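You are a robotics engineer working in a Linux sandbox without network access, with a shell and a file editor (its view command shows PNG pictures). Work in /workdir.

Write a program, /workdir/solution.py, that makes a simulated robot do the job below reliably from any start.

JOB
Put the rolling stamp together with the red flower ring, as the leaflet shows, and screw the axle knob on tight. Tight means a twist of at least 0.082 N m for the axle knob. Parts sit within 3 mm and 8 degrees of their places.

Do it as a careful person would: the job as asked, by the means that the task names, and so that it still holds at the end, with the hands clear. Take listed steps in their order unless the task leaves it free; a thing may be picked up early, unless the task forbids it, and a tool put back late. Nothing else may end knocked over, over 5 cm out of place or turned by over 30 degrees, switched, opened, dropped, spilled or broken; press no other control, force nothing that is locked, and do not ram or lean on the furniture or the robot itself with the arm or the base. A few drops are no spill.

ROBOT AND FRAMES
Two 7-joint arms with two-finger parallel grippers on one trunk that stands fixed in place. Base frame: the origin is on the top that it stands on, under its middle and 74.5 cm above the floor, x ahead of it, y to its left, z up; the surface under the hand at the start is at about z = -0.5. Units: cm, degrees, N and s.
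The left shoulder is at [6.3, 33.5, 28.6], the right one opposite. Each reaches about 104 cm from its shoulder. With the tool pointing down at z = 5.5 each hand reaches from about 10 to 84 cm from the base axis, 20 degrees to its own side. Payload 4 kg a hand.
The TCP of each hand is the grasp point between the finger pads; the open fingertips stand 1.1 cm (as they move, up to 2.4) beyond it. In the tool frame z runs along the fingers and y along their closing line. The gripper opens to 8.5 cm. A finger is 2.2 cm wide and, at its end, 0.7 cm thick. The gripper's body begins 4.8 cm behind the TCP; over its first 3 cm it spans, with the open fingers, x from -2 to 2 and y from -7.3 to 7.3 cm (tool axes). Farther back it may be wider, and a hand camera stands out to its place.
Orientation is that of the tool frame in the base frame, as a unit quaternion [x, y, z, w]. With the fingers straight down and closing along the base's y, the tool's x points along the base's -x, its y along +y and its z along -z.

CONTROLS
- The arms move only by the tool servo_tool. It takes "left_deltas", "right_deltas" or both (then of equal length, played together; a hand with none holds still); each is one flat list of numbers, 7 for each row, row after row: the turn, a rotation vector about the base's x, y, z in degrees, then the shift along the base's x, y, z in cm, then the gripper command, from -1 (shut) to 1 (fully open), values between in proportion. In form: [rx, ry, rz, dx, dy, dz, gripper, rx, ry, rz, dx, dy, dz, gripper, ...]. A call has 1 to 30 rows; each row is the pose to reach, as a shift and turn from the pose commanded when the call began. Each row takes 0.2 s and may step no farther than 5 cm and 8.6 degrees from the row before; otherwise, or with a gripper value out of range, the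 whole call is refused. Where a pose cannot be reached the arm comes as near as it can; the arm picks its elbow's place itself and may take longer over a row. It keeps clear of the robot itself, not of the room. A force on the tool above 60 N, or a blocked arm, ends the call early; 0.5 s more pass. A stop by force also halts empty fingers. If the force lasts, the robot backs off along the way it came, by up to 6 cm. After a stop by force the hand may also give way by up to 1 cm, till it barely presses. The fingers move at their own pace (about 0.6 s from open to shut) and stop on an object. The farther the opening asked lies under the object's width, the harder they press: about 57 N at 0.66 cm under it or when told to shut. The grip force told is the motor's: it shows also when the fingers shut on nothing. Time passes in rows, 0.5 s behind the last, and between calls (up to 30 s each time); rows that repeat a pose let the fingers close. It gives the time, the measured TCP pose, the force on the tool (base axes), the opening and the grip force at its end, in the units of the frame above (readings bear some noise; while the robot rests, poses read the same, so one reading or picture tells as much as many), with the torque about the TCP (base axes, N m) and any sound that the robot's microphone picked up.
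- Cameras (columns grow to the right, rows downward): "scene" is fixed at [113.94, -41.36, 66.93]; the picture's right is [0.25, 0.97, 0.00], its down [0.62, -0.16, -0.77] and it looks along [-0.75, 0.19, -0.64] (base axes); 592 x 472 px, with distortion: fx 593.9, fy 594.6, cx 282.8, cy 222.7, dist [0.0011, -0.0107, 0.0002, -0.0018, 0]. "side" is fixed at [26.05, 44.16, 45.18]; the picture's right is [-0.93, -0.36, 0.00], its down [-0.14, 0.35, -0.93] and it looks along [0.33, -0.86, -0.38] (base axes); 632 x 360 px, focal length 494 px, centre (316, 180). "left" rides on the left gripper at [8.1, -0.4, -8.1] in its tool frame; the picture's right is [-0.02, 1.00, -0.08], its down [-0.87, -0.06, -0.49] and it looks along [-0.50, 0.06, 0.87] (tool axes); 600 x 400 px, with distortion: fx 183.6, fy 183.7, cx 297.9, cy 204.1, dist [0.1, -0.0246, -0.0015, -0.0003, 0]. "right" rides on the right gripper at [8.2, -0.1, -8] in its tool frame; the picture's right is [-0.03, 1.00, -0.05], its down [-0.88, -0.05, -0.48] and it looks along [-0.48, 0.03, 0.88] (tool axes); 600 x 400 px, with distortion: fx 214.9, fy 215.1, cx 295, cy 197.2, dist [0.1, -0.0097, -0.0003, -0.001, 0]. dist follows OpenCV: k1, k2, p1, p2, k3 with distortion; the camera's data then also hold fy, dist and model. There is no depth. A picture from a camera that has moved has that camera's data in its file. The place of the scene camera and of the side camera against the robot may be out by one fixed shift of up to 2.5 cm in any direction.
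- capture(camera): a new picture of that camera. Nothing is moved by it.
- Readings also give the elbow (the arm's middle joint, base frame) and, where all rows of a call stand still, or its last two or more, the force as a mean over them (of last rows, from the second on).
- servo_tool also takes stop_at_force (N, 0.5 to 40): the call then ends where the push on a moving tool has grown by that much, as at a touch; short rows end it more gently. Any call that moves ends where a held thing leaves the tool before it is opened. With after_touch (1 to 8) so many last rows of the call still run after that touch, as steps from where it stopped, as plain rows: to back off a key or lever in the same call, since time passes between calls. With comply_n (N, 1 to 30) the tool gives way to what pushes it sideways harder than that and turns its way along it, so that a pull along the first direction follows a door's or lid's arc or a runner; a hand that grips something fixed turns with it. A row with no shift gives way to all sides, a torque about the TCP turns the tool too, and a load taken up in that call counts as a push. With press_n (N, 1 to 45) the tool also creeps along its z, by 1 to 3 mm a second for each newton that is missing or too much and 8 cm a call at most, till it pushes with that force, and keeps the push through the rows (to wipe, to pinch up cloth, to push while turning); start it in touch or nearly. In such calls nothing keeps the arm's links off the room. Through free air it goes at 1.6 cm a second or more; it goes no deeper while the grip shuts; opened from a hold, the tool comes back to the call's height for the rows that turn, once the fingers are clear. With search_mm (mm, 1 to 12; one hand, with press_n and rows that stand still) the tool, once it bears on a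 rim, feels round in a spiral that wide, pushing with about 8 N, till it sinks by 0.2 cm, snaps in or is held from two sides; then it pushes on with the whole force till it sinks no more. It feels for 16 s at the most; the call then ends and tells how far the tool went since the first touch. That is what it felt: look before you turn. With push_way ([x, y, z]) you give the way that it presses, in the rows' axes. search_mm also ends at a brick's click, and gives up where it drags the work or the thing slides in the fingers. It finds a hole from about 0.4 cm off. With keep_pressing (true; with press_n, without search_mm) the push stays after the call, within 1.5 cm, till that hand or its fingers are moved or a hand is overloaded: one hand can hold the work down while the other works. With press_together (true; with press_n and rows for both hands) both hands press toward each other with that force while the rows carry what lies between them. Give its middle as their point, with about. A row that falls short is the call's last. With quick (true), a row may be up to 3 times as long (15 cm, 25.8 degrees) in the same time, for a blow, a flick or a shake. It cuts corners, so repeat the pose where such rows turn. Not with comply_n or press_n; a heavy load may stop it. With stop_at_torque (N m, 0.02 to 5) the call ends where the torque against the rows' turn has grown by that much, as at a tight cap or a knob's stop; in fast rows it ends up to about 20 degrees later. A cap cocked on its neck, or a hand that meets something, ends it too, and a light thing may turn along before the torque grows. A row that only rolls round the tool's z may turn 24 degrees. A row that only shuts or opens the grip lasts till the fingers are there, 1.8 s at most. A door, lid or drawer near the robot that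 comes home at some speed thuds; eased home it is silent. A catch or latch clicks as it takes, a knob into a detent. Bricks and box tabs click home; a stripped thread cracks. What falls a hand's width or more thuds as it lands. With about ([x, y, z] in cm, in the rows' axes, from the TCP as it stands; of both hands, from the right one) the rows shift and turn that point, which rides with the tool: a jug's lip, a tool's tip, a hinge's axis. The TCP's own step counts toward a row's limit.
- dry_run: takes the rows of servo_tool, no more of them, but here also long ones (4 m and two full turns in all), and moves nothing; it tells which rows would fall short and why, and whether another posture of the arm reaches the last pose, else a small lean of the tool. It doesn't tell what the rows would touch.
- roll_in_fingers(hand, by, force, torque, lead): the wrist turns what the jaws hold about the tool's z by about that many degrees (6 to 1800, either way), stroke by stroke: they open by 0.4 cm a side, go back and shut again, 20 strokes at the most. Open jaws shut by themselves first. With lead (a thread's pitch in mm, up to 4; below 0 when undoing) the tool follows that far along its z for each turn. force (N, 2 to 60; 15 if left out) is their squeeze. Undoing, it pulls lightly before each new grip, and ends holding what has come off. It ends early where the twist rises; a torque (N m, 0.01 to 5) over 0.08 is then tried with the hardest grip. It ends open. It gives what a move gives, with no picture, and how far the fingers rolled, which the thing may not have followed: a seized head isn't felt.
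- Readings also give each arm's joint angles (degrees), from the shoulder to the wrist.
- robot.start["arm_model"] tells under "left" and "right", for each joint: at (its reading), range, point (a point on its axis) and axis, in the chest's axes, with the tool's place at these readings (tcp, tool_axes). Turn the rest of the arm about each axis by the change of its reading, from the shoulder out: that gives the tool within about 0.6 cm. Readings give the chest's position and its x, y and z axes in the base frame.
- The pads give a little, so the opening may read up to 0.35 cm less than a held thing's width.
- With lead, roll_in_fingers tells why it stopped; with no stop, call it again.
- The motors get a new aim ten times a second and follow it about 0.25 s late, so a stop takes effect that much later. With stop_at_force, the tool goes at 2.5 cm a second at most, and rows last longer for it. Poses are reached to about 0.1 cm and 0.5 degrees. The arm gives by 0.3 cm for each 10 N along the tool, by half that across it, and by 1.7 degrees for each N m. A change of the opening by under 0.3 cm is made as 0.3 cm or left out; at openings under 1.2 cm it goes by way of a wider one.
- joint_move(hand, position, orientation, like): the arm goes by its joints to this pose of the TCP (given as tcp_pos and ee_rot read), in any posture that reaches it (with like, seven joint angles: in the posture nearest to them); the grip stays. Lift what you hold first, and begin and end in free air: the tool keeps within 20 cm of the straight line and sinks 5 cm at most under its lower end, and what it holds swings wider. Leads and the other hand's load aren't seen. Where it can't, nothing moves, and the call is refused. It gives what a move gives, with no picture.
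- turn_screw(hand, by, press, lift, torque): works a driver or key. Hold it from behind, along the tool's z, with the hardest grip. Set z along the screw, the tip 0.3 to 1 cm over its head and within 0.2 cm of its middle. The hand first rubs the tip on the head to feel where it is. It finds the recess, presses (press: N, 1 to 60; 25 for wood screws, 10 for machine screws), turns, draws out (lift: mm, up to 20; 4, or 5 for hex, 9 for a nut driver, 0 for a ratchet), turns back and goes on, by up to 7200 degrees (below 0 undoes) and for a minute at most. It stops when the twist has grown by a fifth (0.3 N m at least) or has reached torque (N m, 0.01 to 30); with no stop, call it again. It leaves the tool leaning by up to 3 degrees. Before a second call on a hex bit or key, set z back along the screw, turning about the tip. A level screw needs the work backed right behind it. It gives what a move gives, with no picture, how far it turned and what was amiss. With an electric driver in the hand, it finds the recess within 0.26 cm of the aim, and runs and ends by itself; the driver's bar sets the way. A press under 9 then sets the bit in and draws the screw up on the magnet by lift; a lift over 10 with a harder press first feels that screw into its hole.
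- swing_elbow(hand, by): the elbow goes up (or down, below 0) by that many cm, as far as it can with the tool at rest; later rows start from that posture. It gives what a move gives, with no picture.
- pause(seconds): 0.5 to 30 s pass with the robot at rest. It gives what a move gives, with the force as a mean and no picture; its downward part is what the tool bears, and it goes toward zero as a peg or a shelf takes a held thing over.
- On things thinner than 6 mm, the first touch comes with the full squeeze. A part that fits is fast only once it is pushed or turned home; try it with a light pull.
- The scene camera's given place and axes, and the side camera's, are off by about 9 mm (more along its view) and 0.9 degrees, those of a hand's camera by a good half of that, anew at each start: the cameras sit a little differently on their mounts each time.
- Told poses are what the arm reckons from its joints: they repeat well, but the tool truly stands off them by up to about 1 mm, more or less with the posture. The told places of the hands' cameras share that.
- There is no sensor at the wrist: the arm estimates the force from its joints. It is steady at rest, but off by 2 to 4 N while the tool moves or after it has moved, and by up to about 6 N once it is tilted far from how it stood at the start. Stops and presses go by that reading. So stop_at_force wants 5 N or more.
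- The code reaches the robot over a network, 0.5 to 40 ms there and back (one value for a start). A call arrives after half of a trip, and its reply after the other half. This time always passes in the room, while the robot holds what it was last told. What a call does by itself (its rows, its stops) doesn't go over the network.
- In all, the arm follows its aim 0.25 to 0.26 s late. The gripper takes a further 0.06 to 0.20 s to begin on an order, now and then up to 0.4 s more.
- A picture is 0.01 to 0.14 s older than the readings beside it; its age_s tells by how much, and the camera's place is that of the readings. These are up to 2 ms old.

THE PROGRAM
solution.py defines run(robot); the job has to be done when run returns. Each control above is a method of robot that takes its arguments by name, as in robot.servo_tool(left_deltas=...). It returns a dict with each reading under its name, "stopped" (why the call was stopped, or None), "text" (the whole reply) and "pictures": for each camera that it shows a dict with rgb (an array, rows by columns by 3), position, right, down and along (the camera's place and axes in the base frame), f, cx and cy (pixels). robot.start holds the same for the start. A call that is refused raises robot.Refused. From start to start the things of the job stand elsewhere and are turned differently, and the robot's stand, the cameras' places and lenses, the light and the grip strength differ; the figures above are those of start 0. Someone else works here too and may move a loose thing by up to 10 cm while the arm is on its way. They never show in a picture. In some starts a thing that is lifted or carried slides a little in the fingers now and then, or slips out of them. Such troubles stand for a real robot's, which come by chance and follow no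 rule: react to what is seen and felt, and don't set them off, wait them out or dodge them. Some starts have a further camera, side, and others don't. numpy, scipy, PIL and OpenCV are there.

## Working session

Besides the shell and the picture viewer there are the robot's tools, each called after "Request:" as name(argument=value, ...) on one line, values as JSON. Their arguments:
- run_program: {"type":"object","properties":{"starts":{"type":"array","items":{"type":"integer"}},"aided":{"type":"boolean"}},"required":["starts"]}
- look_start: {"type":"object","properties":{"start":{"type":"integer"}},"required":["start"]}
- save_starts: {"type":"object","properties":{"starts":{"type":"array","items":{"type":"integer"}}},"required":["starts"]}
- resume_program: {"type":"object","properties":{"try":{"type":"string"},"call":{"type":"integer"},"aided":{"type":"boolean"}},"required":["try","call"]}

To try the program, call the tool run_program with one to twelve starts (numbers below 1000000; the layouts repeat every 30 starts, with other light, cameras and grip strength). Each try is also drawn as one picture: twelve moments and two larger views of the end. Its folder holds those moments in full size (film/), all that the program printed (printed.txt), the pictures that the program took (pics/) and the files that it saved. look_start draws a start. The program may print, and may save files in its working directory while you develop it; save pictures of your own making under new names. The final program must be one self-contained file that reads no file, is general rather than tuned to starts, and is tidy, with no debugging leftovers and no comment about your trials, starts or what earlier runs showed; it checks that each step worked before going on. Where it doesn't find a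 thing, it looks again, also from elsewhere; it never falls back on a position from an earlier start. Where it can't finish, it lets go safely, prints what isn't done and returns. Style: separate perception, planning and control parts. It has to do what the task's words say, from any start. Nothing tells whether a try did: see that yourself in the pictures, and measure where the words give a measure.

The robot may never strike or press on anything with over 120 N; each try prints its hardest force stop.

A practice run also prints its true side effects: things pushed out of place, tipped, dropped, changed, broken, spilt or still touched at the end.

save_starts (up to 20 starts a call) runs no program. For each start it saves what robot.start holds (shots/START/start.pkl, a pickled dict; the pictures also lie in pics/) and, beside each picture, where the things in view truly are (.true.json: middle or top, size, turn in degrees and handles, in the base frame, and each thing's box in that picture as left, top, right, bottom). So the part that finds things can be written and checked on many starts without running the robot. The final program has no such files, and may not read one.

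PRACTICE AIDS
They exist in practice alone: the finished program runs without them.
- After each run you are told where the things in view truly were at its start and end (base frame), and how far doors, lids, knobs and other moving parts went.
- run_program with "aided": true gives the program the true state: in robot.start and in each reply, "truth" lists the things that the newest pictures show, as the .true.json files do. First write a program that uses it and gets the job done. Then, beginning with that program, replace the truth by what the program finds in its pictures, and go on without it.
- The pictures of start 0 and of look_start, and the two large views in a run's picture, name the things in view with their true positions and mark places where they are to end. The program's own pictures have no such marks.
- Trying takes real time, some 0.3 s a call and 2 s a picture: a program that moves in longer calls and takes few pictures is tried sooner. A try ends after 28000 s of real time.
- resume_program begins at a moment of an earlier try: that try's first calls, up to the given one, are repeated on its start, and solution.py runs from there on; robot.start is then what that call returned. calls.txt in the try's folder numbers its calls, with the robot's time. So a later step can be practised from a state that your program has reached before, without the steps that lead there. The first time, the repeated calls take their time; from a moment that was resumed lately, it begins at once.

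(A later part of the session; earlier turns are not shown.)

```bash
cd /workdir && cat src/a_head.py src/b_things.py src/c_vision.py
```

```text
"""Put the rolling stamp together with the red flower ring and screw its axle knob tight.

Units are cm, degrees, N and N m, in the robot's base frame unless said otherwise.
The parts of this file: things (what is known of them), perception, planning, control, the job.
"""
import contextlib
import copy
import itertools
from dataclasses import dataclass, field, replace

import cv2
import numpy as np
from scipy.ndimage import map_coordinates
from scipy.optimize import least_squares
from scipy.spatial.transform import Rotation

UP = np.array([0.0, 0.0, 1.0])


class Trouble(Exception):
    """A step did not work out."""


def vec(*values):
    return np.array(values, float)


def norm(v):
    return np.linalg.norm(v, axis=-1)


def way(angle):
    """The level unit vector at this angle from the x axis."""
    return vec(np.cos(np.radians(angle)), np.sin(np.radians(angle)), 0)


def bearing(v):
    return np.degrees(np.arctan2(v[1], v[0]))


def wrap(angle):
    return (angle + 180) % 360 - 180


def circle(radius, count=48):
    angles = np.linspace(0, 2 * np.pi, count, endpoint=False)
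    return radius * np.stack([np.cos(angles), np.sin(angles), 0 * angles], -1)


def turn(rotation_vector):
    return cv2.Rodrigues(np.radians(np.asarray(rotation_vector, float)))[0]


def turn_vector(matrix):
    return Rotation.from_matrix(matrix).as_rotvec(degrees=True)


def angle_between(a, b):
    return np.degrees(np.arccos(np.clip(a @ b / norm(a) / norm(b), -1, 1)))


@dataclass(frozen=True)
class Frame:
    """The place of a rigid thing: its origin, and its axes as columns."""
    at: np.ndarray
    axes: np.ndarray = field(default_factory=lambda: np.eye(3))

    @staticmethod
    def level(at, yaw=0.0):
        return Frame(np.array(at, float), turn(yaw * UP))

    @property
    def yaw(self):
        return bearing(self.axes[:, 0])

    @property
    def tilt(self):
        return angle_between(self.axes[:, 2], UP)

    def out(self, points):
        return np.asarray(points) @ self.axes.T + self.at

    def into(self, points):
        return (np.asarray(points) - self.at) @ self.axes

    def shifted(self, by):
        return Frame(self.at + by, self.axes)

    def inverse(self):
        return Frame(-self.at @ self.axes, self.axes.T)

    def __matmul__(self, other):
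        return Frame(self.out(other.at), self.axes @ other.axes)


# ======================================================================================
# Things
# ======================================================================================

@dataclass(frozen=True)
class Shape:
    """A body in its own frame (z up from the middle of its foot).

    tubes: (outer radius, bore radius, bottom, top), round about z.
    bars: (x from, x to, half width, bottom, top, corner radius), along x.
    sheets: (half length, half width) of a flat top at z = 0.
    """
    tubes: tuple = ()
    bars: tuple = ()
    sheets: tuple = ()

    @property
    def radius(self):
        return max(tube[0] for tube in self.tubes)

    @property
    def height(self):
        return max((tube[3] for tube in self.tubes), default=0.0)

    def raised(self, by):
        return Shape(tuple((r, bore, z0 + by, z1 + by) for r, bore, z0, z1 in self.tubes))

    def __add__(self, other):
        return Shape(self.tubes + other.tubes, self.bars + other.bars)

    def rim_points(self):
        """Points round the outside of its tubes and bars."""
        return np.vstack([circle(r, 12) + z * UP for r, _, *heights in self.tubes for z in heights]
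                         + [list(itertools.product(np.linspace(x0, x1, 7), (-half, half), (z0, z1)))
                            for x0, x1, half, z0, z1, _ in self.bars])


@dataclass(frozen=True)
class Part:
    name: str
    shape: Shape
    tint: tuple             # of its top: log red and log blue over green, log brightness, their spread
    seat: float = 0.0       # height of its foot above the handle's when it is in place
    width: float = 0.0      # where the fingers take it
    tips: float = 0.0       # height of the fingertips above its foot
    squeeze: float = 0.0    # how far under its width the jaws are set
    give: float = 0.0       # how much farther they may have to go, if it is soft
    along: float = 0.0      # how far from its axis, along x, it is taken

    @property
    def opening(self):
        """Of the jaws that come down round it."""
        return self.width + 1.6


AXLE_RADIUS, AXLE_TOP, THREAD_PITCH = 0.4, 6.65, 0.125
AXLE_FACE = Shape(((0.32, 0, AXLE_TOP - 0.05, AXLE_TOP),))
HANDLE = Part('handle', Shape(((2.2, 0, 0, 0.5), (AXLE_RADIUS, 0, 0.5, AXLE_TOP)),
                              ((1.9, 6.5, 1.1, 0, 0.5, 0.0), (6.5, 17.5, 1.4, 0, 3.2, 0.6))),
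              tint=(-0.44, -0.04, 4.75, 1.1), width=2.8, tips=0.7, squeeze=0.6, along=9.5)
SPACER = Part('spacer', Shape(((1.06, 0.46, 0, 1.0),)),
              tint=(0.17, -0.56, 4.9, 1.4), seat=0.5, width=2.12, tips=0.27, squeeze=0.45)
DRUM = Part('drum', Shape(((2.43, 0, 0, 0.4), (2.1, 0.43, 0.4, 3.1))),
            tint=(0.17, -0.29, 5.1, 0.95), seat=1.5, width=4.2, tips=1.4, squeeze=0.45)
RING = Part('flower ring', Shape(((2.65, 2.15, 0, 2.6),)),
            tint=(0.63, -0.15, 4.75, 1.25), seat=1.9, width=5.3, tips=0.6, squeeze=0.95, give=2.25)
DISC = Part('side disc', Shape(((2.44, 0, 0, 0.3), (1.1, 0.43, 0.3, 1.2))),
            tint=(0.02, -0.06, 5.45, 0.9), seat=4.6, width=2.2, tips=0.5, squeeze=0.45)
KNOB = Part('axle knob', Shape(((1.4, 0.4, 0, 1.3),)),
            tint=(0.02, -0.04, 4.4, 0.95), seat=5.85, width=2.8, tips=0.3, squeeze=0.45)
SPARE_RING = Part('dot ring', RING.shape, tint=(0.0, -0.03, 5.0, 0.9))
ASSEMBLY_ORDER = (SPACER, DRUM, RING, DISC, KNOB)
LOOSE_THINGS = (HANDLE, SPARE_RING, *ASSEMBLY_ORDER)
TINT_SPREAD = vec(0.22, 0.33, 0.58)

BOARD_HALF, BOARD_THICKNESS = vec(27.5, 13.0), 0.7
BOARD = Shape(sheets=(tuple(BOARD_HALF),))
LEAFLET_HALF_WIDTH, LEAFLET_LENGTH, LEAFLET_LEAN, LEAFLET_DEPTH = 21.0, 30.0, 28.0, 19.3
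LEAFLET_PRINT = (   # dark spots on its face: cm to the right of its middle, and up from its foot
    (-19.3, 25.8), (-9.4, 25.8), (0.6, 25.8), (10.6, 25.8), (-19.3, 12.6), (-9.4, 12.6), (-1.7, 12.7),
    (18.4, 26.0), (-15, 19.2), (-13, 19.6), (-11.5, 19.9), (-5, 20.8), (5, 20.3), (14, 21), (16, 21),
    (-16.5, 2.0), (-13.5, 2.0), (-5.1, 7.7), (1.8, 6.8), (5, 7.3), (7, 7.6), (8.7, 7.9), (11.7, 6.6),
    (15, 6.6), (17, 6.6), (18.8, 6.6))


def posts(shape, place):
    """A thing as upright posts (x, y, radius, top)."""
    if place.tilt > 30:
        return [(*place.out(shape.height / 2 * UP)[:2], shape.radius + 0.6, place.at[2] + shape.radius + 0.5)]
    result = [(*place.at[:2], r, place.at[2] + top + r * np.sin(np.radians(place.tilt)))
              for r, _, _, top in shape.tubes]
    for x0, x1, half, _, top, _ in shape.bars:
        result += [(*place.out((x, 0, 0))[:2], half, place.at[2] + top)
                   for x in np.linspace(x0 + 1, x1 - 1, int(x1 - x0))]
    return result


def fingertip_reach(opening):
    """How far the fingertips stand beyond the TCP; they swing on links of 5.7 cm."""
    return np.sqrt(5.7 ** 2 - ((opening - 1.3) / 2) ** 2) - 3.27


# ======================================================================================
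# Perception: pictures, outlines and fits
# ======================================================================================

def nearest(image, pixels):
    index = np.rint(pixels).astype(int)
    return image[np.clip(index[..., 1], 0, image.shape[0] - 1), np.clip(index[..., 0], 0, image.shape[1] - 1)]


def blur(image, pixels):
    return cv2.GaussianBlur(image, (0, 0), pixels)


class Mount:
    """How a camera truly sits against its told place: a turn and a shift in its own axes."""

    def __init__(self):
        self.error = np.zeros(6)


class View:
    """A picture with its camera, and a map of the direction and distinctness of its edges."""

    def __init__(self, picture, mount=None, tool=None, opening=None):
        u, _, v = np.linalg.svd(np.array([picture['right'], picture['down'], picture['along']]).T)
        self.told = Frame(np.array(picture['position'], float), u @ v)
        self.focal = vec(picture['f'], picture.get('fy', picture['f']))
        self.centre = vec(picture['cx'], picture['cy'])
        self.distortion = picture.get('dist', np.zeros(5))
        self.mount = mount or Mount()
        self.tool = tool
        self.doubt = 2.5 if tool is None else 0.9   # how far off, in cm, it may place a thing
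        self.rgb = blur(np.asarray(picture['rgb'], np.float32), 0.7)
        self.tones = np.log(self.rgb + 25)
        self.edges = self._edge_map()
        self.clear = np.ones(self.rgb.shape[:2], np.uint8)
        self.clear[:3] = self.clear[-3:] = self.clear[:, :3] = self.clear[:, -3:] = 0
        if tool is not None:
            self._mask_fingers(opening)

    @property
    def camera(self):
        return self.told @ Frame(self.mount.error[3:], turn(self.mount.error[:3]))

    def project(self, points):
        """Pixels of these points; far outside the picture for those the lens does not cover."""
        local = self.camera.into(points)
        depth = np.maximum(local[..., 2], 1e-3)
        x, y = local[..., 0] / depth, local[..., 1] / depth
        k1, k2, p1, p2, k3 = self.distortion
        r2 = np.minimum(x * x + y * y, 3.5)
        gain = 1 + r2 * (k1 + r2 * (k2 + r2 * k3))
        bent = np.stack([x * gain + 2 * p1 * x * y + p2 * (r2 + 2 * x * x),
                         y * gain + 2 * p2 * x * y + p1 * (r2 + 2 * y * y)], -1)
        return np.clip(bent * self.focal + self.centre, -5000, 5000)

    def normals(self, points, tangents):
        """Pixels of these edge points, and the unit normals of the edges there."""
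        pixels = self.project(points)
        along = self.project(points + 0.02 * tangents) - pixels
        along /= norm(along)[..., None] + 1e-9
        return pixels, along[..., ::-1] * (1, -1)

    def scale(self, point):
        """Pixels for each cm at this point."""
        return self.focal[0] / max(self.camera.into(point)[2], 1.0)

    def sees(self, pixels):
        return nearest(self.clear, pixels) > 0

    def hide(self, points):
        """Leave out of all searches what lies within these points."""
        cv2.fillConvexPoly(self.clear, cv2.convexHull(np.rint(self.project(points)).astype(np.int32)), 0)

    def colours(self, pixels):
        return np.stack([map_coordinates(self.rgb[..., channel], [pixels[..., 1], pixels[..., 0]],
                                         order=1, mode='nearest') for channel in range(3)], -1)

    def edge_support(self, pixels, normals):
        """1 on a distinct edge with this normal, -1 on one across it, 0 where there is none."""
        edges = nearest(self.edges, pixels)
        nx, ny = normals[..., 0], normals[..., 1]
        return edges[..., 0] * (nx * nx - ny * ny) + edges[..., 1] * 2 * nx * ny

    def _edge_map(self):
        gx, gy = cv2.Scharr(self.tones, -1, 1, 0) / 32, cv2.Scharr(self.tones, -1, 0, 1) / 32
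        xx, yy, xy = (gx * gx).sum(2), (gy * gy).sum(2), (gx * gy).sum(2)
        energy = xx + yy
        floor = max(4 * np.median(energy), 0.012 ** 2)
        divisor = np.maximum(energy, 0.6 * cv2.dilate(energy, np.ones((3, 3)))) + floor
        return np.dstack([xx - yy, 2 * xy]) / divisor[..., None]

    def _mask_fingers(self, opening):
        tip, inner = fingertip_reach(opening), opening / 2
        pad = ((-1.2, 1.2), (inner - 0.05, inner + 0.85), (tip - 3.8, tip + 0.1))
        link = ((-1.5, 1.5), (inner - 0.4, inner + 3.3), (tip - 6.5, tip - 3.4))
        knuckle = ((-2.0, 2.0), (0.0, 7.5), (-8.0, -6.0))
        for box, side in itertools.product((pad, link, knuckle), (1, -1)):
            corners = np.array(list(itertools.product(*(np.linspace(*span, 4) for span in box))))
            self.hide(self.tool.out(corners * (1, side, 1)))


def inside(shape, points):
    """Which of these points, given in the shape's frame, lie in its material."""
    x, y, z = np.moveaxis(points, -1, 0)
    radial = np.hypot(x, y)
    result = np.zeros(z.shape, bool)
    for radius, bore, z0, z1 in shape.tubes:
        result |= (radial < radius - 0.02) & (radial > bore + 0.02) & (z > z0) & (z < z1 - 0.02)
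    for x0, x1, half, z0, z1, corner in shape.bars:
        beyond = np.stack([abs(x - (x0 + x1) / 2) - (x1 - x0) / 2, abs(y) - half,
                           abs(z - (z0 + z1) / 2) - (z1 - z0) / 2], -1) + corner + 0.05
        result |= norm(np.maximum(beyond, 0)) <= corner
    return result


def segments(*ends, step=1.0):
    """Points and tangents along straight lines, each given by its two ends."""
    lines = [np.linspace(a, b, int(norm(vec(*b) - a) / step) + 1) for a, b in ends]
    tangents = [np.broadcast_to((line[-1] - line[0]) / norm(line[-1] - line[0]), line.shape) for line in lines]
    return np.concatenate(lines), np.concatenate(tangents)


def rectangle(half, step):
    corners = [(*(vec(*half) * signs), 0) for signs in ((1, 1), (-1, 1), (-1, -1), (1, -1))]
    return segments(*zip(corners, corners[1:] + corners[:1]), step=step)


def tube_edges(tube, eye, scale):
    """The edges of a tube that face the eye, each as (points, tangents, outward directions)."""
    radius, bore, z0, z1 = tube
    off_axis = norm(eye[:2])
    wall_pixels = scale * (z1 - z0) * off_axis / norm(eye - z1 * UP)
    facing, averted = (z1, z0) if eye[2] > (z0 + z1) / 2 else (z0, z1)
    for r, z, kind in ((radius, facing, 'rim'), (radius, averted, 'foot'), (bore, facing, 'bore')):
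        angles = np.linspace(0, 2 * np.pi, int(min(max(2.5 * r * scale, 16), 72)), endpoint=False)
        outward = np.stack([np.cos(angles), np.sin(angles), 0 * angles], -1)
        wall_seen = outward @ eye > radius
        keep = {'rim': ~wall_seen | (wall_pixels > 4), 'foot': wall_seen,
                'bore': np.full(len(angles), bore > 0)}[kind]
        yield r * outward[keep] + z * UP, np.cross(UP, outward[keep]), outward[keep], kind == 'bore'
    if off_axis > radius and wall_pixels > 4:
        heights = np.linspace(z0, z1, int(min(wall_pixels / 2.5, 20)) + 2)[1:-1, None]
        for side in (1, -1):
            outward = way(bearing(eye) + side * np.degrees(np.arccos(radius / off_axis)))
            ones = np.ones_like(heights)
            yield radius * outward + heights * UP, ones * UP, ones * outward, False


def bar_edges(bar, eye):
    """The two long edges of a bar as the eye sees them."""
    x0, x1, half, z0, z1, corner = bar
    angles = np.radians(np.arange(5, 360, 10))
    outward = np.stack([0 * angles, np.cos(angles), np.sin(angles)], -1)
    section = (np.sign(outward) * (0, half - corner, (z1 - z0) / 2 - corner) + corner * outward
               + (z0 + z1) / 2 * UP)
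    sight = np.arctan2(section[:, 1] - eye[1], eye[2] - section[:, 2])
    steps = np.arange(x0 + corner + 0.4, x1 - corner, 0.4)[:, None]
    ones = np.ones_like(steps)
    for k in (sight.argmin(), sight.argmax()):
        sideways = vec(0, np.sign(section[k, 1]), 0)
        yield section[k] + steps * (1, 0, 0), ones * (1, 0, 0), ones * sideways, False


def sheet_edges(half, eye):
    """The edges of a flat top whose side faces are hidden from the eye."""
    points, tangents = rectangle(half, 1.0)
    outward = np.cross(tangents, UP)
    keep = ((eye - points) * outward).sum(1) < 0
    yield points[keep], tangents[keep], outward[keep], False


@dataclass
class Outline:
    """Points on the edges of a shape that a view shows, in the shape's frame."""
    points: np.ndarray
    tangents: np.ndarray
    outward: np.ndarray
    group: np.ndarray       # edges of one group grow or shrink together

    @staticmethod
    def of(shape, place, view):
        eye = place.into(view.camera.at)
        scale = view.scale(place.out(shape.height / 2 * UP))
        solids = ([tube_edges(tube, eye, scale) for tube in shape.tubes]
                  + [bar_edges(bar, eye) for bar in shape.bars]
                  + [sheet_edges(half, eye) for half in shape.sheets])
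        edges = [(points, tangents, outward, np.full(len(points), 2 * k + is_bore))
                 for k, solid in enumerate(solids) for points, tangents, outward, is_bore in solid]
        whole = Outline(*(np.concatenate(column) for column in zip(*edges)))
        rays = (eye - whole.points) / norm(eye - whole.points)[:, None]
        marched = whole.points[:, None] + np.arange(0.08, 9, 0.12)[:, None] * rays[:, None]
        return whole.only(~inside(shape, marched).any(1))

    def only(self, keep):
        return Outline(self.points[keep], self.tangents[keep], self.outward[keep], self.group[keep])

    def seen(self, place, view):
        return view.normals(place.out(self.points), self.tangents @ place.axes.T)


def support(shape, place, view, least=0.5):
    """How well the picture's edges bear out the shape at this place, from about 0 to 1."""
    pixels, normals = Outline.of(shape, place, view).seen(place, view)
    seen = view.sees(pixels)
    return (view.edge_support(pixels, normals) * seen).sum() / max(seen.sum(), least * len(seen), 1)


def best_shift(view, pixels, normals, reach):
    """The shift in the picture, up to reach pixels, that lays an outline best on its edges."""
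    steps = np.arange(-int(reach), int(reach) + 1)
    shifts = np.stack(np.meshgrid(steps, steps), -1)
    moved = pixels + shifts[:, :, None]
    score = (view.edge_support(moved, normals) * view.sees(moved)).mean(-1)
    score = blur(score, 0.7) - 0.05 * (norm(shifts) / max(reach, 1)) ** 2
    return shifts.reshape(-1, 2)[score.argmax()]


def find_edges(view, pixels, normals, reach):
    """The nearby edge along each normal: its pixel, and its weight (0 where there is none)."""
    steps = np.arange(-reach - 0.75, reach + 0.76, 0.25)
    profile = view.colours(pixels[:, None] + steps[:, None] * normals[:, None])
    slope, steps = norm(profile[:, 6:] - profile[:, :-6]) / 1.5, steps[3:-3]
    peaks = (slope[:, 1:-1] >= slope[:, :-2]) & (slope[:, 1:-1] > slope[:, 2:])
    best = (peaks * slope[:, 1:-1] * np.exp(-(steps[1:-1] / reach) ** 2)).argmax(1) + 1
    before, top, after = (slope[np.arange(len(best)), best + k] for k in (-1, 0, 1))
    offset = steps[best] + 0.125 * np.clip((after - before) / (2 * top - before - after + 1e-6), -1, 1)
    found = pixels + offset[:, None] * normals
    aligned = np.clip(view.edge_support(found, normals) * 1.5, 0, 1)
    return found, peaks.any(1) * view.sees(found) * aligned * top / np.hypot(top, 5.0)


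def match(shape, place, view, search, least=0.7):
    """The shift in pixels that lays a shape's outline on the picture's edges, and its support there.

    The support is None where the picture shows less than the least share of the outline.
    """
    pixels, normals = Outline.of(shape, place, view).seen(place, view)
    if view.sees(pixels).mean() < least:
        return np.zeros(2), None
    shift = best_shift(view, pixels, normals, min(search * view.scale(place.at), 35))
    found, weight = find_edges(view, pixels + shift, normals, 2.0)
    gaps = ((found - pixels - shift) * normals).sum(1)
    shift = shift + np.linalg.lstsq(weight[:, None] * normals, weight * gaps, rcond=1e-3)[0]
    return shift, view.edge_support(pixels + shift, normals)[view.sees(pixels + shift)].mean()


def calibrate(mount, places, views, search):
    """Correct a camera's mount till its views agree on where the parts stand; returns their places."""
    marks = []
    for (k, (part, place)), view in itertools.product(enumerate(places.items()), views):
        shift, borne_out = match(part.shape, place, view, search)
        if (borne_out or 0) > 0.45:
            middle = place.out((4, 0, 1.5) if part is HANDLE else part.shape.height * 0.75 * UP)
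            marks.append((k, view, middle, view.project(middle) + shift))

    def misfit(state):
        mount.error, moves = state[:6], state[6:].reshape(-1, 3)
        errors = np.ravel([view.project(middle + moves[k]) - pixel for k, view, middle, pixel in marks]) / 0.5
        return np.r_[errors, state[:6] / 0.6, moves.ravel()]

    state = np.r_[mount.error, np.zeros(3 * len(places))]
    for loss in ('soft_l1', 'cauchy'):
        state = least_squares(misfit, state, loss=loss, f_scale=1.5, max_nfev=25).x
    mount.error = state[:6]
    return {part: place.shifted(move) for (part, place), move in zip(places.items(), state[6:].reshape(-1, 3))}


def fit(shape, place, views, slack, search=1.2):
    """Move a shape till its outlines lie on the edges of all views.

    slack: the spread of the first guess along and about the axes of the base (3 shifts, 3 turns).
    search: how far off, in cm, an outline is sought in each picture.
    Returns the place, and the support for it in the worst of the views.
    """
    groups = 2 * len(shape.tubes + shape.bars + shape.sheets)
    spread = np.r_[slack, [0.04] * groups]
    state = np.zeros(len(spread))

    def apply(state):
        values = state * spread
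        return Frame(place.at + values[:3], turn(values[3:6]) @ place.axes), values[6:]

    def model(outline, moved, growth):
        return moved.out(outline.points + growth[outline.group, None] * outline.outward)

    def misfit(state):
        moved, growth = apply(state)
        errors = np.concatenate([
            ((view.project(model(outline, moved, growth)) - found) * normals).sum(1) * weight
            for view, outline, found, normals, weight in matches]) / noise
        return np.r_[np.sign(errors) * np.sqrt(np.log1p(errors ** 2)), state]

    for shift_reach, edge_reach, noise in ((search, 0, 3.0), (0.2, 2.5, 1.0), (0, 2.0, 0.6), (0, 1.5, 0.5)):
        moved, growth = apply(state)
        matches = []
        for view in views:
            outline = Outline.of(shape, moved, view)
            found, normals = view.normals(model(outline, moved, growth), outline.tangents @ moved.axes.T)
            weight = view.sees(found)
            if shift_reach:
                reach = min(shift_reach * view.scale(moved.at), 35)
                found = found + best_shift(view, found, normals, reach)
            if edge_reach:
                found, weight = find_edges(view, found, normals, edge_reach)
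            matches.append((view, outline, found, normals, weight))
        state = least_squares(misfit, state, method='lm', max_nfev=8 * len(state)).x
    moved, _ = apply(state)
    return moved, min(support(shape, moved, view) for view in views)
```

```bash
cd /workdir && cat src/e_planning.py src/g_control.py; cat ed.py build.py dev_log.py rep.sh
```

```text
# ======================================================================================
# Planning: reach, clearance and routes
# ======================================================================================

UPPER_ARM, FOREARM, HAND_LENGTH = 42.08, 31.43, 30.94
FINGERS_DOWN = np.diag([1.0, -1.0, -1.0])
HIGH = 34.0     # a TCP height at which the hand clears everything on the table
REST_DISTANCE = 34.0
WIDE_OPEN = 8.5


@dataclass(frozen=True)
class Pose:
    """A TCP pose: the camera's side faces the heading, and the fingers point tilt degrees that way."""
    at: np.ndarray
    heading: float
    tilt: float = 0.0

    @property
    def frame(self):
        return Frame(self.at, turn(self.heading * UP) @ turn((0, -self.tilt, 0)) @ FINGERS_DOWN)

    @staticmethod
    def placing(in_tool, point, heading, tilt=0.0):
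        """The pose that brings a point given in the tool's frame to this point."""
        pose = Pose(np.zeros(3), heading, tilt)
        return pose.shifted(point - pose.frame.out(in_tool))

    def shifted(self, by):
        return replace(self, at=self.at + by)

    def at_height(self, z):
        return self.shifted((z - self.at[2]) * UP)

    def blend(self, other, share):
        return Pose(*(a + share * (b - a) for a, b in zip(vars(self).values(), vars(other).values())))


def straight(start, goal, step=4.0, turn_step=8.0):
    """Poses from start (left out) to goal, no farther apart than the steps."""
    turning = np.hypot(goal.heading - start.heading, goal.tilt - start.tilt)
    count = int(max(norm(goal.at - start.at) / step, turning / turn_step) - 1e-6) + 1
    return [start.blend(goal, k / count) for k in range(1, count + 1)]


def hand_balls(opening):
    """The hand as balls (x, y, z, radius) in the tool's frame."""
    tip, inner = fingertip_reach(opening), opening / 2
    half = [(x, inner + 0.4, tip - back, 0.45) for x in (-0.7, 0, 0.7) for back in (0.45, 1.3, 2.2, 3.1)]
    half += [(0, inner + 1.5, tip - 5.1, 1.8), (0, 4.2 + opening / 8, -7.0, 2.2), (5.5, 2.5, -15.5, 3)]
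    middle = [(0, 0, -10.5, 4.3), (8.4, 0, -9.0, 3.0), (-5.3, 0, -8.8, 3.0), (0, 0, -17, 4.8), (0, 0, -24, 5)]
    return np.array(half + [(x, -y, z, r) for x, y, z, r in half] + middle)


class Limb:
    """The geometry of one arm that keeps its elbow up."""

    def __init__(self, shoulder, hand):
        self.shoulder = shoulder
        self.rest = self.raised(self.azimuth(hand), REST_DISTANCE)

    def raised(self, azimuth, distance, tilt=0.0):
        """A pose high over the table, this way from the shoulder."""
        return self.within_reach(Pose(self.shoulder + distance * way(azimuth), azimuth, tilt).at_height(HIGH))

    def azimuth(self, point):
        return bearing(point - self.shoulder)

    def distance(self, point):
        return norm((point - self.shoulder)[:2])

    def joints(self, tool):
        """The wrist and the elbow for this tool frame."""
        wrist = tool.out(-HAND_LENGTH * UP)
        span = wrist - self.shoulder
        cosine = (UPPER_ARM ** 2 + span @ span - FOREARM ** 2) / (2 * UPPER_ARM * norm(span))
        rise = np.arcsin(span[2] / norm(span)) + np.arccos(np.clip(cosine, -1, 1))
        return wrist, self.shoulder + UPPER_ARM * (np.cos(rise) * way(bearing(span)) + np.sin(rise) * UP)

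    def slack(self, pose):
        """About how many cm the pose lies inside the arm's reach; below 0 it is outside."""
        tool = pose.frame
        wrist, elbow = self.joints(tool)
        span, azimuth = norm(wrist - self.shoulder), self.azimuth(wrist)
        return min(72.0 - span, span - 26.0, (112 - angle_between(wrist - elbow, tool.axes[:, 2])) / 2,
                   (elbow - self.shoulder) @ way(azimuth) + 1,
                   (140 - abs(pose.heading - azimuth)) / 2)

    def within_reach(self, pose):
        """The pose itself, or the nearest one in reach towards or away from the shoulder."""
        outward = way(self.azimuth(pose.at))
        shifts = sorted(range(-40, 31), key=abs)
        return next((moved for moved in (pose.shifted(d * outward) for d in shifts)
                     if self.slack(moved) >= 0), pose)

    def balls(self, pose, opening):
        """Hand and arm as balls in the base frame."""
        tool = pose.frame
        wrist, elbow = self.joints(tool)
        hand = hand_balls(opening)
        links = np.r_[np.linspace(wrist, elbow, 6), np.linspace(elbow, self.shoulder, 7)[1:-1]]
        radii = np.minimum(3.7 + norm(links - self.shoulder) / 15, 5.5)     # the elbow may stray sideways
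        return np.r_[np.c_[tool.out(hand[:, :3]), hand[:, 3]], np.c_[links, radii]]

    def swing(self, start, goal):
        """Poses from start to goal on an arc about the shoulder."""
        ends = [(self.azimuth(p.at), self.distance(p.at)) for p in (start, goal)]
        poses = straight(start, goal, step=3.0, turn_step=7.0)
        polar = np.linspace(*ends, len(poses) + 1)[1:]
        return [self.within_reach(replace(pose, at=vec(*(self.shoulder + r * way(a))[:2], pose.at[2])))
                for pose, (a, r) in zip(poses[:-1], polar)] + [goal]


@dataclass
class Obstacles:
    """What a hand has to keep clear of, each with its margin included."""
    floor: float
    posts: np.ndarray
    leaflet: Frame
    doubt: float            # of the leaflet's place
    balls: np.ndarray = field(default_factory=lambda: np.zeros((0, 4)))

    def beside(self, limb, pose, opening):
        """The same with the other arm at this pose."""
        return replace(self, balls=limb.balls(pose, opening) + (0, 0, 0, 1.0))

    def clearance(self, balls):
        centres, radii = balls[:, :3], balls[:, 3]
        aside = norm(centres[:, None, :2] - self.posts[:, :2]) - self.posts[:, 2]
        above = centres[:, 2:] - self.posts[:, 3]
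        to_posts = np.where((aside > 0) & (above > 0), np.hypot(aside, above), np.maximum(aside, above))
        to_balls = norm(centres[:, None] - self.balls[:, :3]) - self.balls[:, 3]
        x, y, z = self.leaflet.into(centres).T
        lean = np.radians(LEAFLET_LEAN)
        faces = abs(x) - LEAFLET_HALF_WIDTH, z * np.sin(lean) - y * np.cos(lean), y + 0.19 * z - LEAFLET_DEPTH
        to_leaflet = np.maximum(np.max(faces, 0) - self.doubt, z - LEAFLET_LENGTH * np.cos(lean) - 1.0)
        to_floor = np.where(radii > 1, centres[:, 2] - self.floor, np.inf)
        return (np.c_[to_posts, to_balls, to_leaflet, to_floor].min(1) - radii).min()


def as_balls(points):
    return np.c_[points, np.full(len(points), 0.3)]


def route(limb, start, goal, obstacles, opening, load=np.zeros((0, 3)), lowest=9.5):
    """Poses of a clear way from start to goal, low but at least lowest over the board; None if there is none.

    load: points of what the hand holds, in the tool's frame.
    """
    def clearance(pose):
        return obstacles.clearance(np.r_[limb.balls(pose, opening), as_balls(pose.frame.out(load))])

    ends = [(pose.at, min(clearance(pose) - 0.1, 0.5)) for pose in (start, goal)]
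    least_slack = min(limb.slack(start), limb.slack(goal), 0) - 0.5

    def passable(pose):
        needed = min([0.5] + [allowed for at, allowed in ends if norm((pose.at - at)[:2]) < 5])
        return limb.slack(pose) >= least_slack and clearance(pose) >= needed

    for height in (*(obstacles.floor + lowest + vec(0, 4, 10)), HIGH - 6, HIGH, HIGH + 6):
        up, over = (limb.within_reach(p.at_height(height)) if p.at[2] < height else p for p in (start, goal))
        for crossing in (straight, limb.swing):
            corners = [start, up, *crossing(up, over), goal]
            legs = [(a, b) for a, b in zip(corners, corners[1:]) if a is not b]
            if all(passable(pose) for a, b in legs for pose in straight(a, b, step=2.0)):
                return [pose for a, b in legs for pose in straight(a, b, step=4.5, turn_step=8.4)]
    return None


def room(limb, pose, obstacles, opening, reserve=0.0):
    """The clearance of the arm at a pose; far below 0 if the pose is out of reach."""
    return obstacles.clearance(limb.balls(pose, opening)) if limb.slack(pose) >= reserve else -9.0


# ======================================================================================
# Planning: looks, grips and places to work at
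# ======================================================================================

UNDER_CAMERA = vec(8.2, 0, 9)   # a spot of the tool's frame that the camera sees straight along the fingers
GRIP_TILTS = (0, 10, -10, 20, -20, 30, -30, 37, -37, 45, -45)
GRIP_SKEWS = (0, 15, -15, 30, -30)     # between the jaws and the handle's sides
HANDLE_END = replace(HANDLE, along=14.5, squeeze=0.4)
HOLD_OPENING = 5.5


def attitudes(limb, point, tilts=GRIP_TILTS, wish=(0, 0), tilt_cost=1 / 4):
    """Headings and tilts for working at a point, each with its cost; the nearest to the wish first."""
    return sorted((abs(swing - wish[0]) / 60 + abs(tilt - wish[1]) * tilt_cost, limb.azimuth(point) + swing, tilt)
                  for swing in range(-135, 136, 15) for tilt in tilts)


def lengthwise(limb, handle, part, tilts=GRIP_TILTS, skews=(0,)):
    """The attitudes in which the fingers close across the handle's grip."""
    azimuth = limb.azimuth(handle.out((part.along, 0, 0)))
    return sorted((abs(swing) / 60 + abs(tilt) / 20 + abs(skew) / 3, azimuth + swing, tilt)
                  for skew in skews for swing in wrap(handle.yaw + skew - azimuth + vec(0, 180)) for tilt in tilts)


def plan_rest(limb, scene):
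    """Where an idle arm waits: swung outward, unless that is to the leaflet's side, where a wall may be."""
    sense = np.sign(np.cross(scene.leaflet.axes[:, 1], way(limb.rest.heading))[2])
    outward = sense == np.sign(limb.shoulder[1])
    return limb.raised(limb.rest.heading + 40 * sense, REST_DISTANCE) if outward else limb.rest


def plan_look(limb, point, spot, wish, obstacles, opening):
    """A clear pose that has the point at this spot of the tool's frame, or higher; None if there is none."""
    for _, heading, tilt in attitudes(limb, point, wish=wish, tilt_cost=1 / 20):
        pose = Pose.placing(spot, point, heading, tilt)
        pose = pose.at_height(max(pose.at[2], obstacles.floor + 11))
        if room(limb, pose, obstacles, opening) >= 1.0:
            return pose
    return None


def gripping(part, place, heading, tilt, scene):
    """The pose at which the fingers close on a part, and how far up its side their tips then are."""
    axis, reach = place.axes[:, 2], fingertip_reach(part.width)
    lean = Pose(place.at, heading, tilt).frame.axes[:, 0] @ axis
    off_middle = -0.6 * np.clip(lean / 0.4, -1, 1)
    height = part.tips + (1.1 - abs(off_middle)) * abs(lean)
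    pose = Pose.placing((off_middle, 0, reach), place.out((part.along, 0, height)), heading, tilt)
    corners = pose.frame.out([(x, side * (part.width / 2 + y), reach)
                              for x in (-1.1, 0, 1.1) for y in (0, 1.5) for side in (-1, 1)])
    lift = max(0.0, (scene.ground(corners, margin=0.2) + 0.15 - corners[:, 2]).max())
    return pose.shifted(lift * axis), height + lift


def looks_before(grip, part, place, floor):
    """Two poses to look at a part from: one with the camera over it, one just over the grip."""
    over = Pose.placing(UNDER_CAMERA, place.out((part.along, 0, part.shape.height)), grip.heading, grip.tilt)
    return over.at_height(max(over.at[2], floor + 10)), grip.shifted((part.shape.height - part.tips + 1.5) * UP)


def squared_up(part, place, grip):
    """A part's place once the jaws have closed on it: they turn the handle parallel to them."""
    if part is not HANDLE:
        return place
    yaw = place.yaw + wrap(2 * (grip.heading - place.yaw)) / 2
    return Frame.level(place.out((part.along, 0, 0)) - part.along * way(yaw), yaw)


def opening_for(part, place, grip):
    return part.opening if norm(squared_up(part, place, grip).at - place.at) < 1.5 else WIDE_OPEN


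def grips(limb, part, place, scene, obstacles, tilts=GRIP_TILTS):
    """The poses in which the part can be looked at and taken, the best first."""
    found = []
    options = lengthwise(limb, place, part, tilts, GRIP_SKEWS) if part is HANDLE else attitudes(limb, place.at, tilts)
    for cost, heading, tilt in options:
        grip, tips = gripping(part, place, heading, tilt, scene)
        cant = abs(90 - angle_between(grip.frame.axes[:, 1], place.axes[:, 2]))
        if cant > 6 or tips > part.shape.height - 0.25 or (found and cost > min(found)[0] + 3):
            continue
        opening = opening_for(part, place, grip)
        gap = room(limb, grip, obstacles, opening)
        if opening > part.opening:
            gap = min(gap, obstacles.clearance(as_balls(squared_up(part, place, grip).out(part.shape.rim_points()))))
        if gap >= 0.15 and all(room(limb, look, obstacles, opening) >= 0.3
                               for look in looks_before(grip, part, place, obstacles.floor)):
            found.append((cost + cant / 4 + 5 * (tips - part.tips) + max(1.5 - gap, 0), heading, tilt))
    return [gripping(part, place, heading, tilt, scene)[0] for _, heading, tilt in sorted(found)]


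def board_spots(scene, step):
    x, y = (np.arange(-half, half + 0.1, step) for half in BOARD_HALF - 3.5)
    return scene.board.out([(*spot, 0) for spot in itertools.product(x, y)])


def plan_lay_down(limb, part, held, scene, obstacles):
    """The poses that stand a held part on a free spot where it can be taken from straight above."""
    axis = held.axes[:, 2]
    tilt = np.degrees(np.arctan2(axis[0], -axis[2]))
    body = scene.shape(part).rim_points()
    for spot in sorted(board_spots(scene, 2.0), key=lambda spot: abs(limb.distance(spot) - 48 - tilt / 3)):
        for _, heading, _ in attitudes(limb, spot, (tilt,)):
            pose = Pose.placing(held.at, spot, heading, tilt)
            place = Frame.level(spot, (pose.frame @ held).yaw)
            if (scene.inset(place.out(body)).min() > 0 and obstacles.clearance(as_balls(place.out(body))) >= 3.0
                    and room(limb, pose, obstacles, part.opening, 1.0) >= 1.0):
                if grips(limb, part, place, scene, obstacles, (0,)):
                    yield pose
                break


@dataclass
class Station:
    """How the arms work on the handle at one place."""
    handle: Frame
    heading: float          # of the hand that puts the parts on
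    hold: Pose              # of the hand that keeps the handle from turning
    stroke: tuple           # the headings from and to which the knob is turned


def over_axle(handle, heading):
    """The pose that has the camera straight over the axle."""
    return Pose.placing(UNDER_CAMERA, handle.at + AXLE_TOP * UP, heading)


def backed_off(pose, by=8.0):
    return pose.shifted(-by * pose.frame.axes[:, 2])


def plan_stroke(worker, handle, obstacles, reserve):
    """The headings from and to which the hand can turn the knob, half a turn apart at the most."""
    azimuth = worker.azimuth(handle.at)

    def clear(heading):
        return room(worker, Pose(handle.at + 8.5 * UP, heading), obstacles, 3.8, reserve) >= 0.5 + reserve / 2

    runs = [list(run) for ok, run in itertools.groupby(azimuth + np.arange(-130, 131, 10), clear) if ok]
    run = max(runs, key=len, default=[azimuth])
    last = max(run[0], min(azimuth - 75, run[-1] - 150))
    return min(run[-1], last + 150), last


def plan_station(worker, helper, handle, scene, obstacles, reserve=0.0):
    """How both arms can work on the handle at this place; None if they can't."""
    if (scene.inset(handle.out([(0, 0, 0), (12, 0, 0)])) < (1.5 + reserve / 2, 0.5)).any():
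        return None

    def awkwardness(heading):
        """From across the handle, the camera sees all of its grip."""
        askew = abs(abs(wrap(heading - handle.yaw)) - 100)
        return abs(heading - worker.azimuth(handle.at) - 20) + 3 * max(askew - 30, 0)

    gap, options = 0.5 + reserve / 2, []
    for _, heading, tilt in lengthwise(helper, handle, HANDLE_END, (30, -30, 40, -40, 20, -20, 50)):
        hold = gripping(HANDLE_END, handle, heading, tilt, scene)[0]
        if all(room(helper, pose, obstacles, HOLD_OPENING, reserve) >= gap for pose in (hold, backed_off(hold))):
            shared = obstacles.beside(helper, hold, HOLD_OPENING)
            options.append((hold, shared, plan_stroke(worker, handle, shared, reserve)))
    for hold, shared, (first, last) in sorted(options, key=lambda option: round(np.diff(option[2])[0])):
        if first - last < 70 + 20 * reserve:
            break
        for heading in sorted(np.arange(last, first + 1, 10), key=awkwardness):
            watch = over_axle(handle, heading)
            needs = ((watch, shared, 6.9), (Pose(handle.at + 3 * UP, heading), obstacles, 3.1),
                     (Pose(handle.at + 5 * UP, heading), obstacles, 6.3))
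            if all(room(worker, *need, reserve) >= gap for need in needs):
                way_in = obstacles.beside(worker, watch, 3.8 + reserve)
                if route(helper, helper.rest, backed_off(hold), way_in, HOLD_OPENING):
                    return Station(handle, heading, hold, (first, last))
    return None


def plan_relocation(worker, helper, grip, held, scene, obstacles):
    """The poses that stand the held handle where both arms can work on it, the nearest first."""
    now = grip.frame @ held
    places = [Frame.level(spot, now.yaw + swing) for spot in board_spots(scene, 2.7) for swing in range(-180, 180, 15)]
    places.sort(key=lambda place: norm(place.at - now.at) + abs(wrap(place.yaw - now.yaw)) / 12)
    body = scene.shape(HANDLE).rim_points()
    for (reserve, gap), place in itertools.product(((2.0, 3.0), (0.7, 1.5)), places):
        if (scene.inset(place.out((14, 0, 0))) < 1
                or worker.slack(Pose(place.at + 14 * UP, worker.azimuth(place.at))) < reserve
                or obstacles.clearance(as_balls(place.out(body))) < gap):
            continue
        pose = carried_to(worker, held, grip, place)
        if (room(worker, pose, obstacles, HANDLE.opening, 0.7) >= 0.7
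                and plan_station(worker, helper, place, scene, obstacles, reserve)):
            yield pose


def carried_to(limb, held, grip, place):
    """The pose, tilted like the grip, that brings what is held to this place."""
    azimuth = limb.azimuth(place.at)
    heading = azimuth + wrap(grip.heading + place.yaw - (grip.frame @ held).yaw - azimuth)
    return Pose.placing(held.at, place.at, heading, grip.tilt)


# ======================================================================================
# Control: one arm
# ======================================================================================

FIRM_GRIP = 5.0


class Arm:
    """Moves one hand and keeps its latest readings."""

    def __init__(self, robot, side):
        self.robot, self.side, self.reading = robot, side, robot.start
        joints = robot.start['arm_model'][side]['point']
        self.limb = Limb(vec(*joints[0][:2], joints[1][2]) + robot.start['chest position'], self.tool.at)
        self.mount = Mount()
        self.aim = self.tool                # what the arm was last told
        self.pose = Pose(self.tool.at, self.tool.yaw)
        self.opening = WIDE_OPEN

    def _read(self, name):
        return np.array(self.reading[f'{self.side}_{name}'], float)

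    def _call(self, control, **arguments):
        try:
            self.reading = getattr(self.robot, control)(**arguments)
        except self.robot.Refused as refusal:
            raise Trouble(f'the {self.side} arm refused a move ({refusal})') from refusal

    @property
    def tool(self):
        return Frame(self._read('tcp_pos'), Rotation.from_quat(self._read('ee_rot')).as_matrix())

    @property
    def width(self):
        return float(self._read('gripper_width'))

    @property
    def holds(self):
        return self._read('gripper_force') > 1.2

    @property
    def twist(self):
        """The torque on the tool about the upright, with the arm's own error in it."""
        return self._read('torque')[2]

    def follow(self, poses, settle=1, **stops):
        """Run through the poses; tells whether the arm got to the last."""
        poses = list(poses) + [poses[-1]] * settle
        for first in range(0, len(poses), 30):
            chunk = poses[first:first + 30]
            rows = [[*turn_vector(frame.axes @ self.aim.axes.T), *(frame.at - self.aim.at),
                     np.clip(self.opening / WIDE_OPEN * 2 - 1, -1, 1)] for frame in (p.frame for p in chunk)]
            self._call('servo_tool', **{f'{self.side}_deltas': np.ravel(rows).tolist()}, **stops)
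            self.pose, self.aim = chunk[-1], chunk[-1].frame
            if self.reading['stopped'] or self._miss(self.pose) > 1.0:
                near, self.aim = min(chunk, key=self._miss), self.tool
                self.pose = replace(near, at=self.aim.at, heading=near.heading + wrap(self.aim.yaw - near.frame.yaw))
                return False
        return True

    def _miss(self, pose):
        return norm(pose.at - self.tool.at) + norm(turn_vector(pose.frame.axes @ self.tool.axes.T)) / 5

    def go(self, pose, step=3.0, settle=1, **stops):
        return self.follow(straight(self.pose, pose, step), settle, **stops)

    def rise(self, height):
        """Go up to this height, straight up for the first bit."""
        if self.pose.at[2] < height - 0.5:
            self.go(self.pose.shifted(min(1.5, height - self.pose.at[2]) * UP), step=0.75, settle=0)
            self.go(self.limb.within_reach(self.pose.at_height(height)))

    def set_jaws(self, opening):
        self.opening = opening
        self.follow([self.pose], settle=2)

    def close_on(self, part):
        """Close the jaws on a part; on a soft one step by step, till they press firmly."""
        for squeeze in part.squeeze + np.arange(0, part.give + 0.1, 0.45):
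            self.set_jaws(part.width - squeeze)
            if self._read('gripper_force') > FIRM_GRIP:
                break
        if not self.holds or self.width > part.width + 0.3:
            raise Trouble(f'the fingers did not get hold of the {part.name}')

    def lift_elbow(self):
        """Bring the elbow up again, where the plans expect it, if it has sunk sideways."""
        sunk = self.limb.joints(self.tool)[1][2] - self._read('elbow')[2]
        if sunk > 4.0:
            with contextlib.suppress(Trouble):
                self._call('swing_elbow', hand=self.side, by=float(sunk - 1.0))

    def unwind(self):
        """Undo, high in the air, the half turn that the shoulder takes if the upper arm passes the upright."""
        if abs(self._read('joint angles')[0] - self._usual_joints(self.pose)[0]) > 90:
            self.rise(HIGH)
            self.go(self.limb.raised(self.limb.azimuth(self.pose.at), REST_DISTANCE))
            self.lift_elbow()
            with contextlib.suppress(Trouble):
                self.reset_posture(self.pose)

    def _usual_joints(self, pose):
        azimuth = self.limb.azimuth(self.limb.joints(pose.frame)[0])
        return [float(-azimuth if self.side == 'left' else azimuth), 15, 0, 80, 0, 70, 0]

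    def reset_posture(self, pose):
        """Go to a pose by the joints, ending with the elbow up and the wrist untwisted."""
        self._call('joint_move', hand=self.side, position=pose.at.tolist(), like=self._usual_joints(pose),
                   orientation=Rotation.from_matrix(pose.frame.axes).as_quat().tolist())
        self.pose, self.aim = pose, pose.frame
        self.follow([pose])

    def look(self):
        picture = self.robot.capture(camera=self.side)['pictures'][self.side]
        return View(picture, self.mount, self.tool, self.width)
def sub(path, old, new, count=1):
    s=open(path).read()
    assert old in s, (path, old)
    open(path,'w').write(s.replace(old,new,count))
def between(path, a, b, new):
    s=open(path).read(); i=s.index(a); j=s.index(b,i+1) if b else len(s)
    open(path,'w').write(s[:i]+new+s[j:])
A,B,C,D,P,G,H=['/workdir/src/'+n+'.py' for n in 'a_head b_things c_vision d_search e_planning g_control h_job'.split()]
L='/workdir/dev_log.py'
import glob,sys
def source(upto='z'):
    return ''.join(open(f).read() for f in sorted(glob.glob('/workdir/src/[a-z]_*.py')) if f.split('/')[-1][0]<=upto)
if __name__=='__main__':
    s=source()
    if len(sys.argv)>1: s+=''.join('\n\n'+open('/workdir/'+a).read() for a in sys.argv[1:])
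    open('/workdir/solution.py','w').write(s); open('/workdir/sol.py','w').write(source())
import pickle, time, traceback, os
_run=run
NAMES={'roller handle':HANDLE,'spacer':SPACER,'roller drum':DRUM,'flower ring':RING,'side disc':DISC,'axle knob':KNOB,'dot ring':SPARE_RING}
LOG=[]; TR={}; JOB=[None]; TXT=[]
def note(*a): TXT.append(' '.join(str(x) for x in a))
class Spy:
    def __init__(s,robot): s.r=robot; s.start=robot.start; s.Refused=robot.Refused; s.n=0; s.last=robot.start
    def __getattr__(s,name):
        def call(**kw):
            r=getattr(s.r,name)(**kw); s.n+=1
            for t in r.get('truth',[]) or []: TR[t['name']]=t
            if name=='capture':
                j=JOB[0]; h=kw['camera']; a=j.worker if j.worker.side==h else j.helper
                LOG.append(dict(n=s.n,pic=r['pictures'][h],h=h,r={k:v for k,v in a.reading.items() if k not in('pictures','truth')},truth={t['name']:t for t in r.get('truth',[]) or []},
                    mount=a.mount.error.copy(),part=j.part and j.part.name,held=j.held and (j.held.at,j.held.axes),stack=[f.name for f in traceback.extract_stack()[:-1] if f.name not in('call','g','look','attempt','run','<module>')][-4:],
                    places=j.scene and {p.name:(f.at,f.axes) for p,f in j.scene.places.items()},stacked=j.scene and {p.name:z for p,z in j.scene.stacked.items()},board=j.scene and (j.scene.board.at,j.scene.board.axes),leaflet=j.scene and (j.scene.leaflet.at,j.scene.leaflet.axes)))
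                note(s.n,'pic',LOG[-1]['stack'])
            elif name=='pause': s.last=r
            else:
                s.last=r; h='left' if 'left_deltas' in kw or kw.get('hand')=='left' else 'right'
                extra=[l for l in r['text'].split('\n') if not l.startswith(('clock','left_','right_','chest','left joints','right joints'))]
                note(s.n,h[0],'t',r['clock'],[f.name for f in traceback.extract_stack()[:-1] if f.name not in('call','_call','_tap','_tap2','g','go','follow','attempt','run','<module>')][-2:],r[h+'_tcp_pos'],'F',r[h+'_force'],'T',r[h+'_torque'][2],'el',r[h+'_elbow'][2],'w',r[h+'_gripper_width'],r[h+'_gripper_force'],(r['stopped'] or '')[:70],[l for l in extra if any(w in l for w in('sound','hear','thud','crack','microph'))] or '')
            return r
        return call
_init=Job.__init__
def init(self,robot): JOB[0]=self; _init(self,robot)
Job.__init__=init
_print=print
def print(*a): note('PRINT',*a); _print(*a)
def wrap_method(cls,name,after):
    f=getattr(cls,name)
    def g(self,*a,**k):
        r=f(self,*a,**k); after(self,r,*a); return r
    setattr(cls,name,g)
def true_at(part):
    for n,p in NAMES.items():
        if p is part and n in TR:
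            t=TR[n]; at=vec(*t['centre'][:2],t['foot_top_z'][0])
            return at-(7.65*way(t['yaw']) if part is HANDLE else 0)
def _m(self,r,part,views):
    t=true_at(part); note('   measure',part.name,None if r is None else (r.at.round(2),round(r.tilt),None if t is None else (r.at-t).round(2)))
wrap_method(Scene,'measure',_m)
_match=match
def _ch(self,r,view):
    if self.part is not HANDLE:
        s,b=self.held_outline(view,1.0),None; note('   hold',self.part.name,self.held.at.round(3),'px',(s-self.held_mark).round(2),b and round(b,2),'true',true_held(self,view))
_check=Job.check_hold
def _ch2(self,view): _ch(self,None,view); _check(self,view)
Job.check_hold=_ch2
def run(robot):
    t=time.time(); s=Spy(robot)
    try: _run(s)
    except Exception: note(traceback.format_exc()); _print(traceback.format_exc().splitlines()[-1])
    finally:
        _print('calls',s.n,'pics',len(LOG),'clock',s.last['clock'],'real %.0f'%(time.time()-t))
        [pickle.dump(LOG[k:k+40],open('log%02d.pkl'%(k//40),'wb')) for k in range(0,len(LOG),40)]; open('trace.txt','w').write('\n'.join(TXT)+'\n')

def _tap(self,pose,step=3.0,settle=1,**k):
    r=_go(self,pose,step,settle,**k); j=JOB[0]
    if step==0.12:
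        h=j.scene.places[HANDLE]; d=self.tool.out(j.held.at)-h.at; note('   TAP',j.part.name,'ok' if r and self.tool.at[2]<pose.at[2]+0.2 else 'BLOCKED',(turn(-pose.heading*UP)@d*(1,-1,1)).round(3),self._read('force'))
    return r
_go=Arm.go; Arm.go=_tap

def true_held(j,view):
    for n,p in NAMES.items():
        if p is j.part and n in LOG[-1]['truth']:
            t=LOG[-1]['truth'][n]; return (view.tool.into(vec(*t['centre']))-j.held.out(p.shape.height/2*UP)).round(2),t['tilt']
def _tk(self,r,part):
    if part is not HANDLE: note('   taken',part.name,self.held_mark.round(2),'true',true_held(self,self.worker))
wrap_method(Job,'take',_tk)

def _ma(self,r,view):
    t=true_at(HANDLE); note('   axle',None if r is None else (r.at.round(2),round(r.yaw,1),None if t is None else (r.at-t).round(2)))
wrap_method(Scene,'measure_axle',_ma)
def _tn(self,r,*a): note('   TURN twist %d height %.2f'%(r,self.scene.stacked[KNOB]))
wrap_method(Job,'turn_knob',_tn)
def _st(self,r,part,*a): note('   SITS',part.name,r)
wrap_method(Job,'sits',_st)
def _tap2(self,pose,step=3.0,settle=1,**k):
    r=_tap(self,pose,step,settle,**k)
    if step==0.3 and k.get('stop_at_force',0)>=8: note('   PRESS gap %.2f'%(self.tool.at[2]-pose.at[2]-0.7),k)
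    return r
Arm.go=_tap2
# usage: rep.sh 028
for d in runs/$1_start*; do f=$d/trace.txt; echo "== $(basename $d) turns: $(grep TURN $f | awk '{printf "%s/%s\n", $3,$5}' | tail -4 | tr '\n' ' ') n=$(grep -c TURN $f) blocked $(grep -v knob $f | grep -c BLOCKED) gaps $(grep PRESS $f | awk '{printf "%s ",$3}') minelbow $(grep -o ' el [0-9.]*' $f | awk '{print $2}' | sort -n | head -1) lifts $(grep -c lift_elbow $f) $(grep -ciE 'thud|crack' $f)"; done
```

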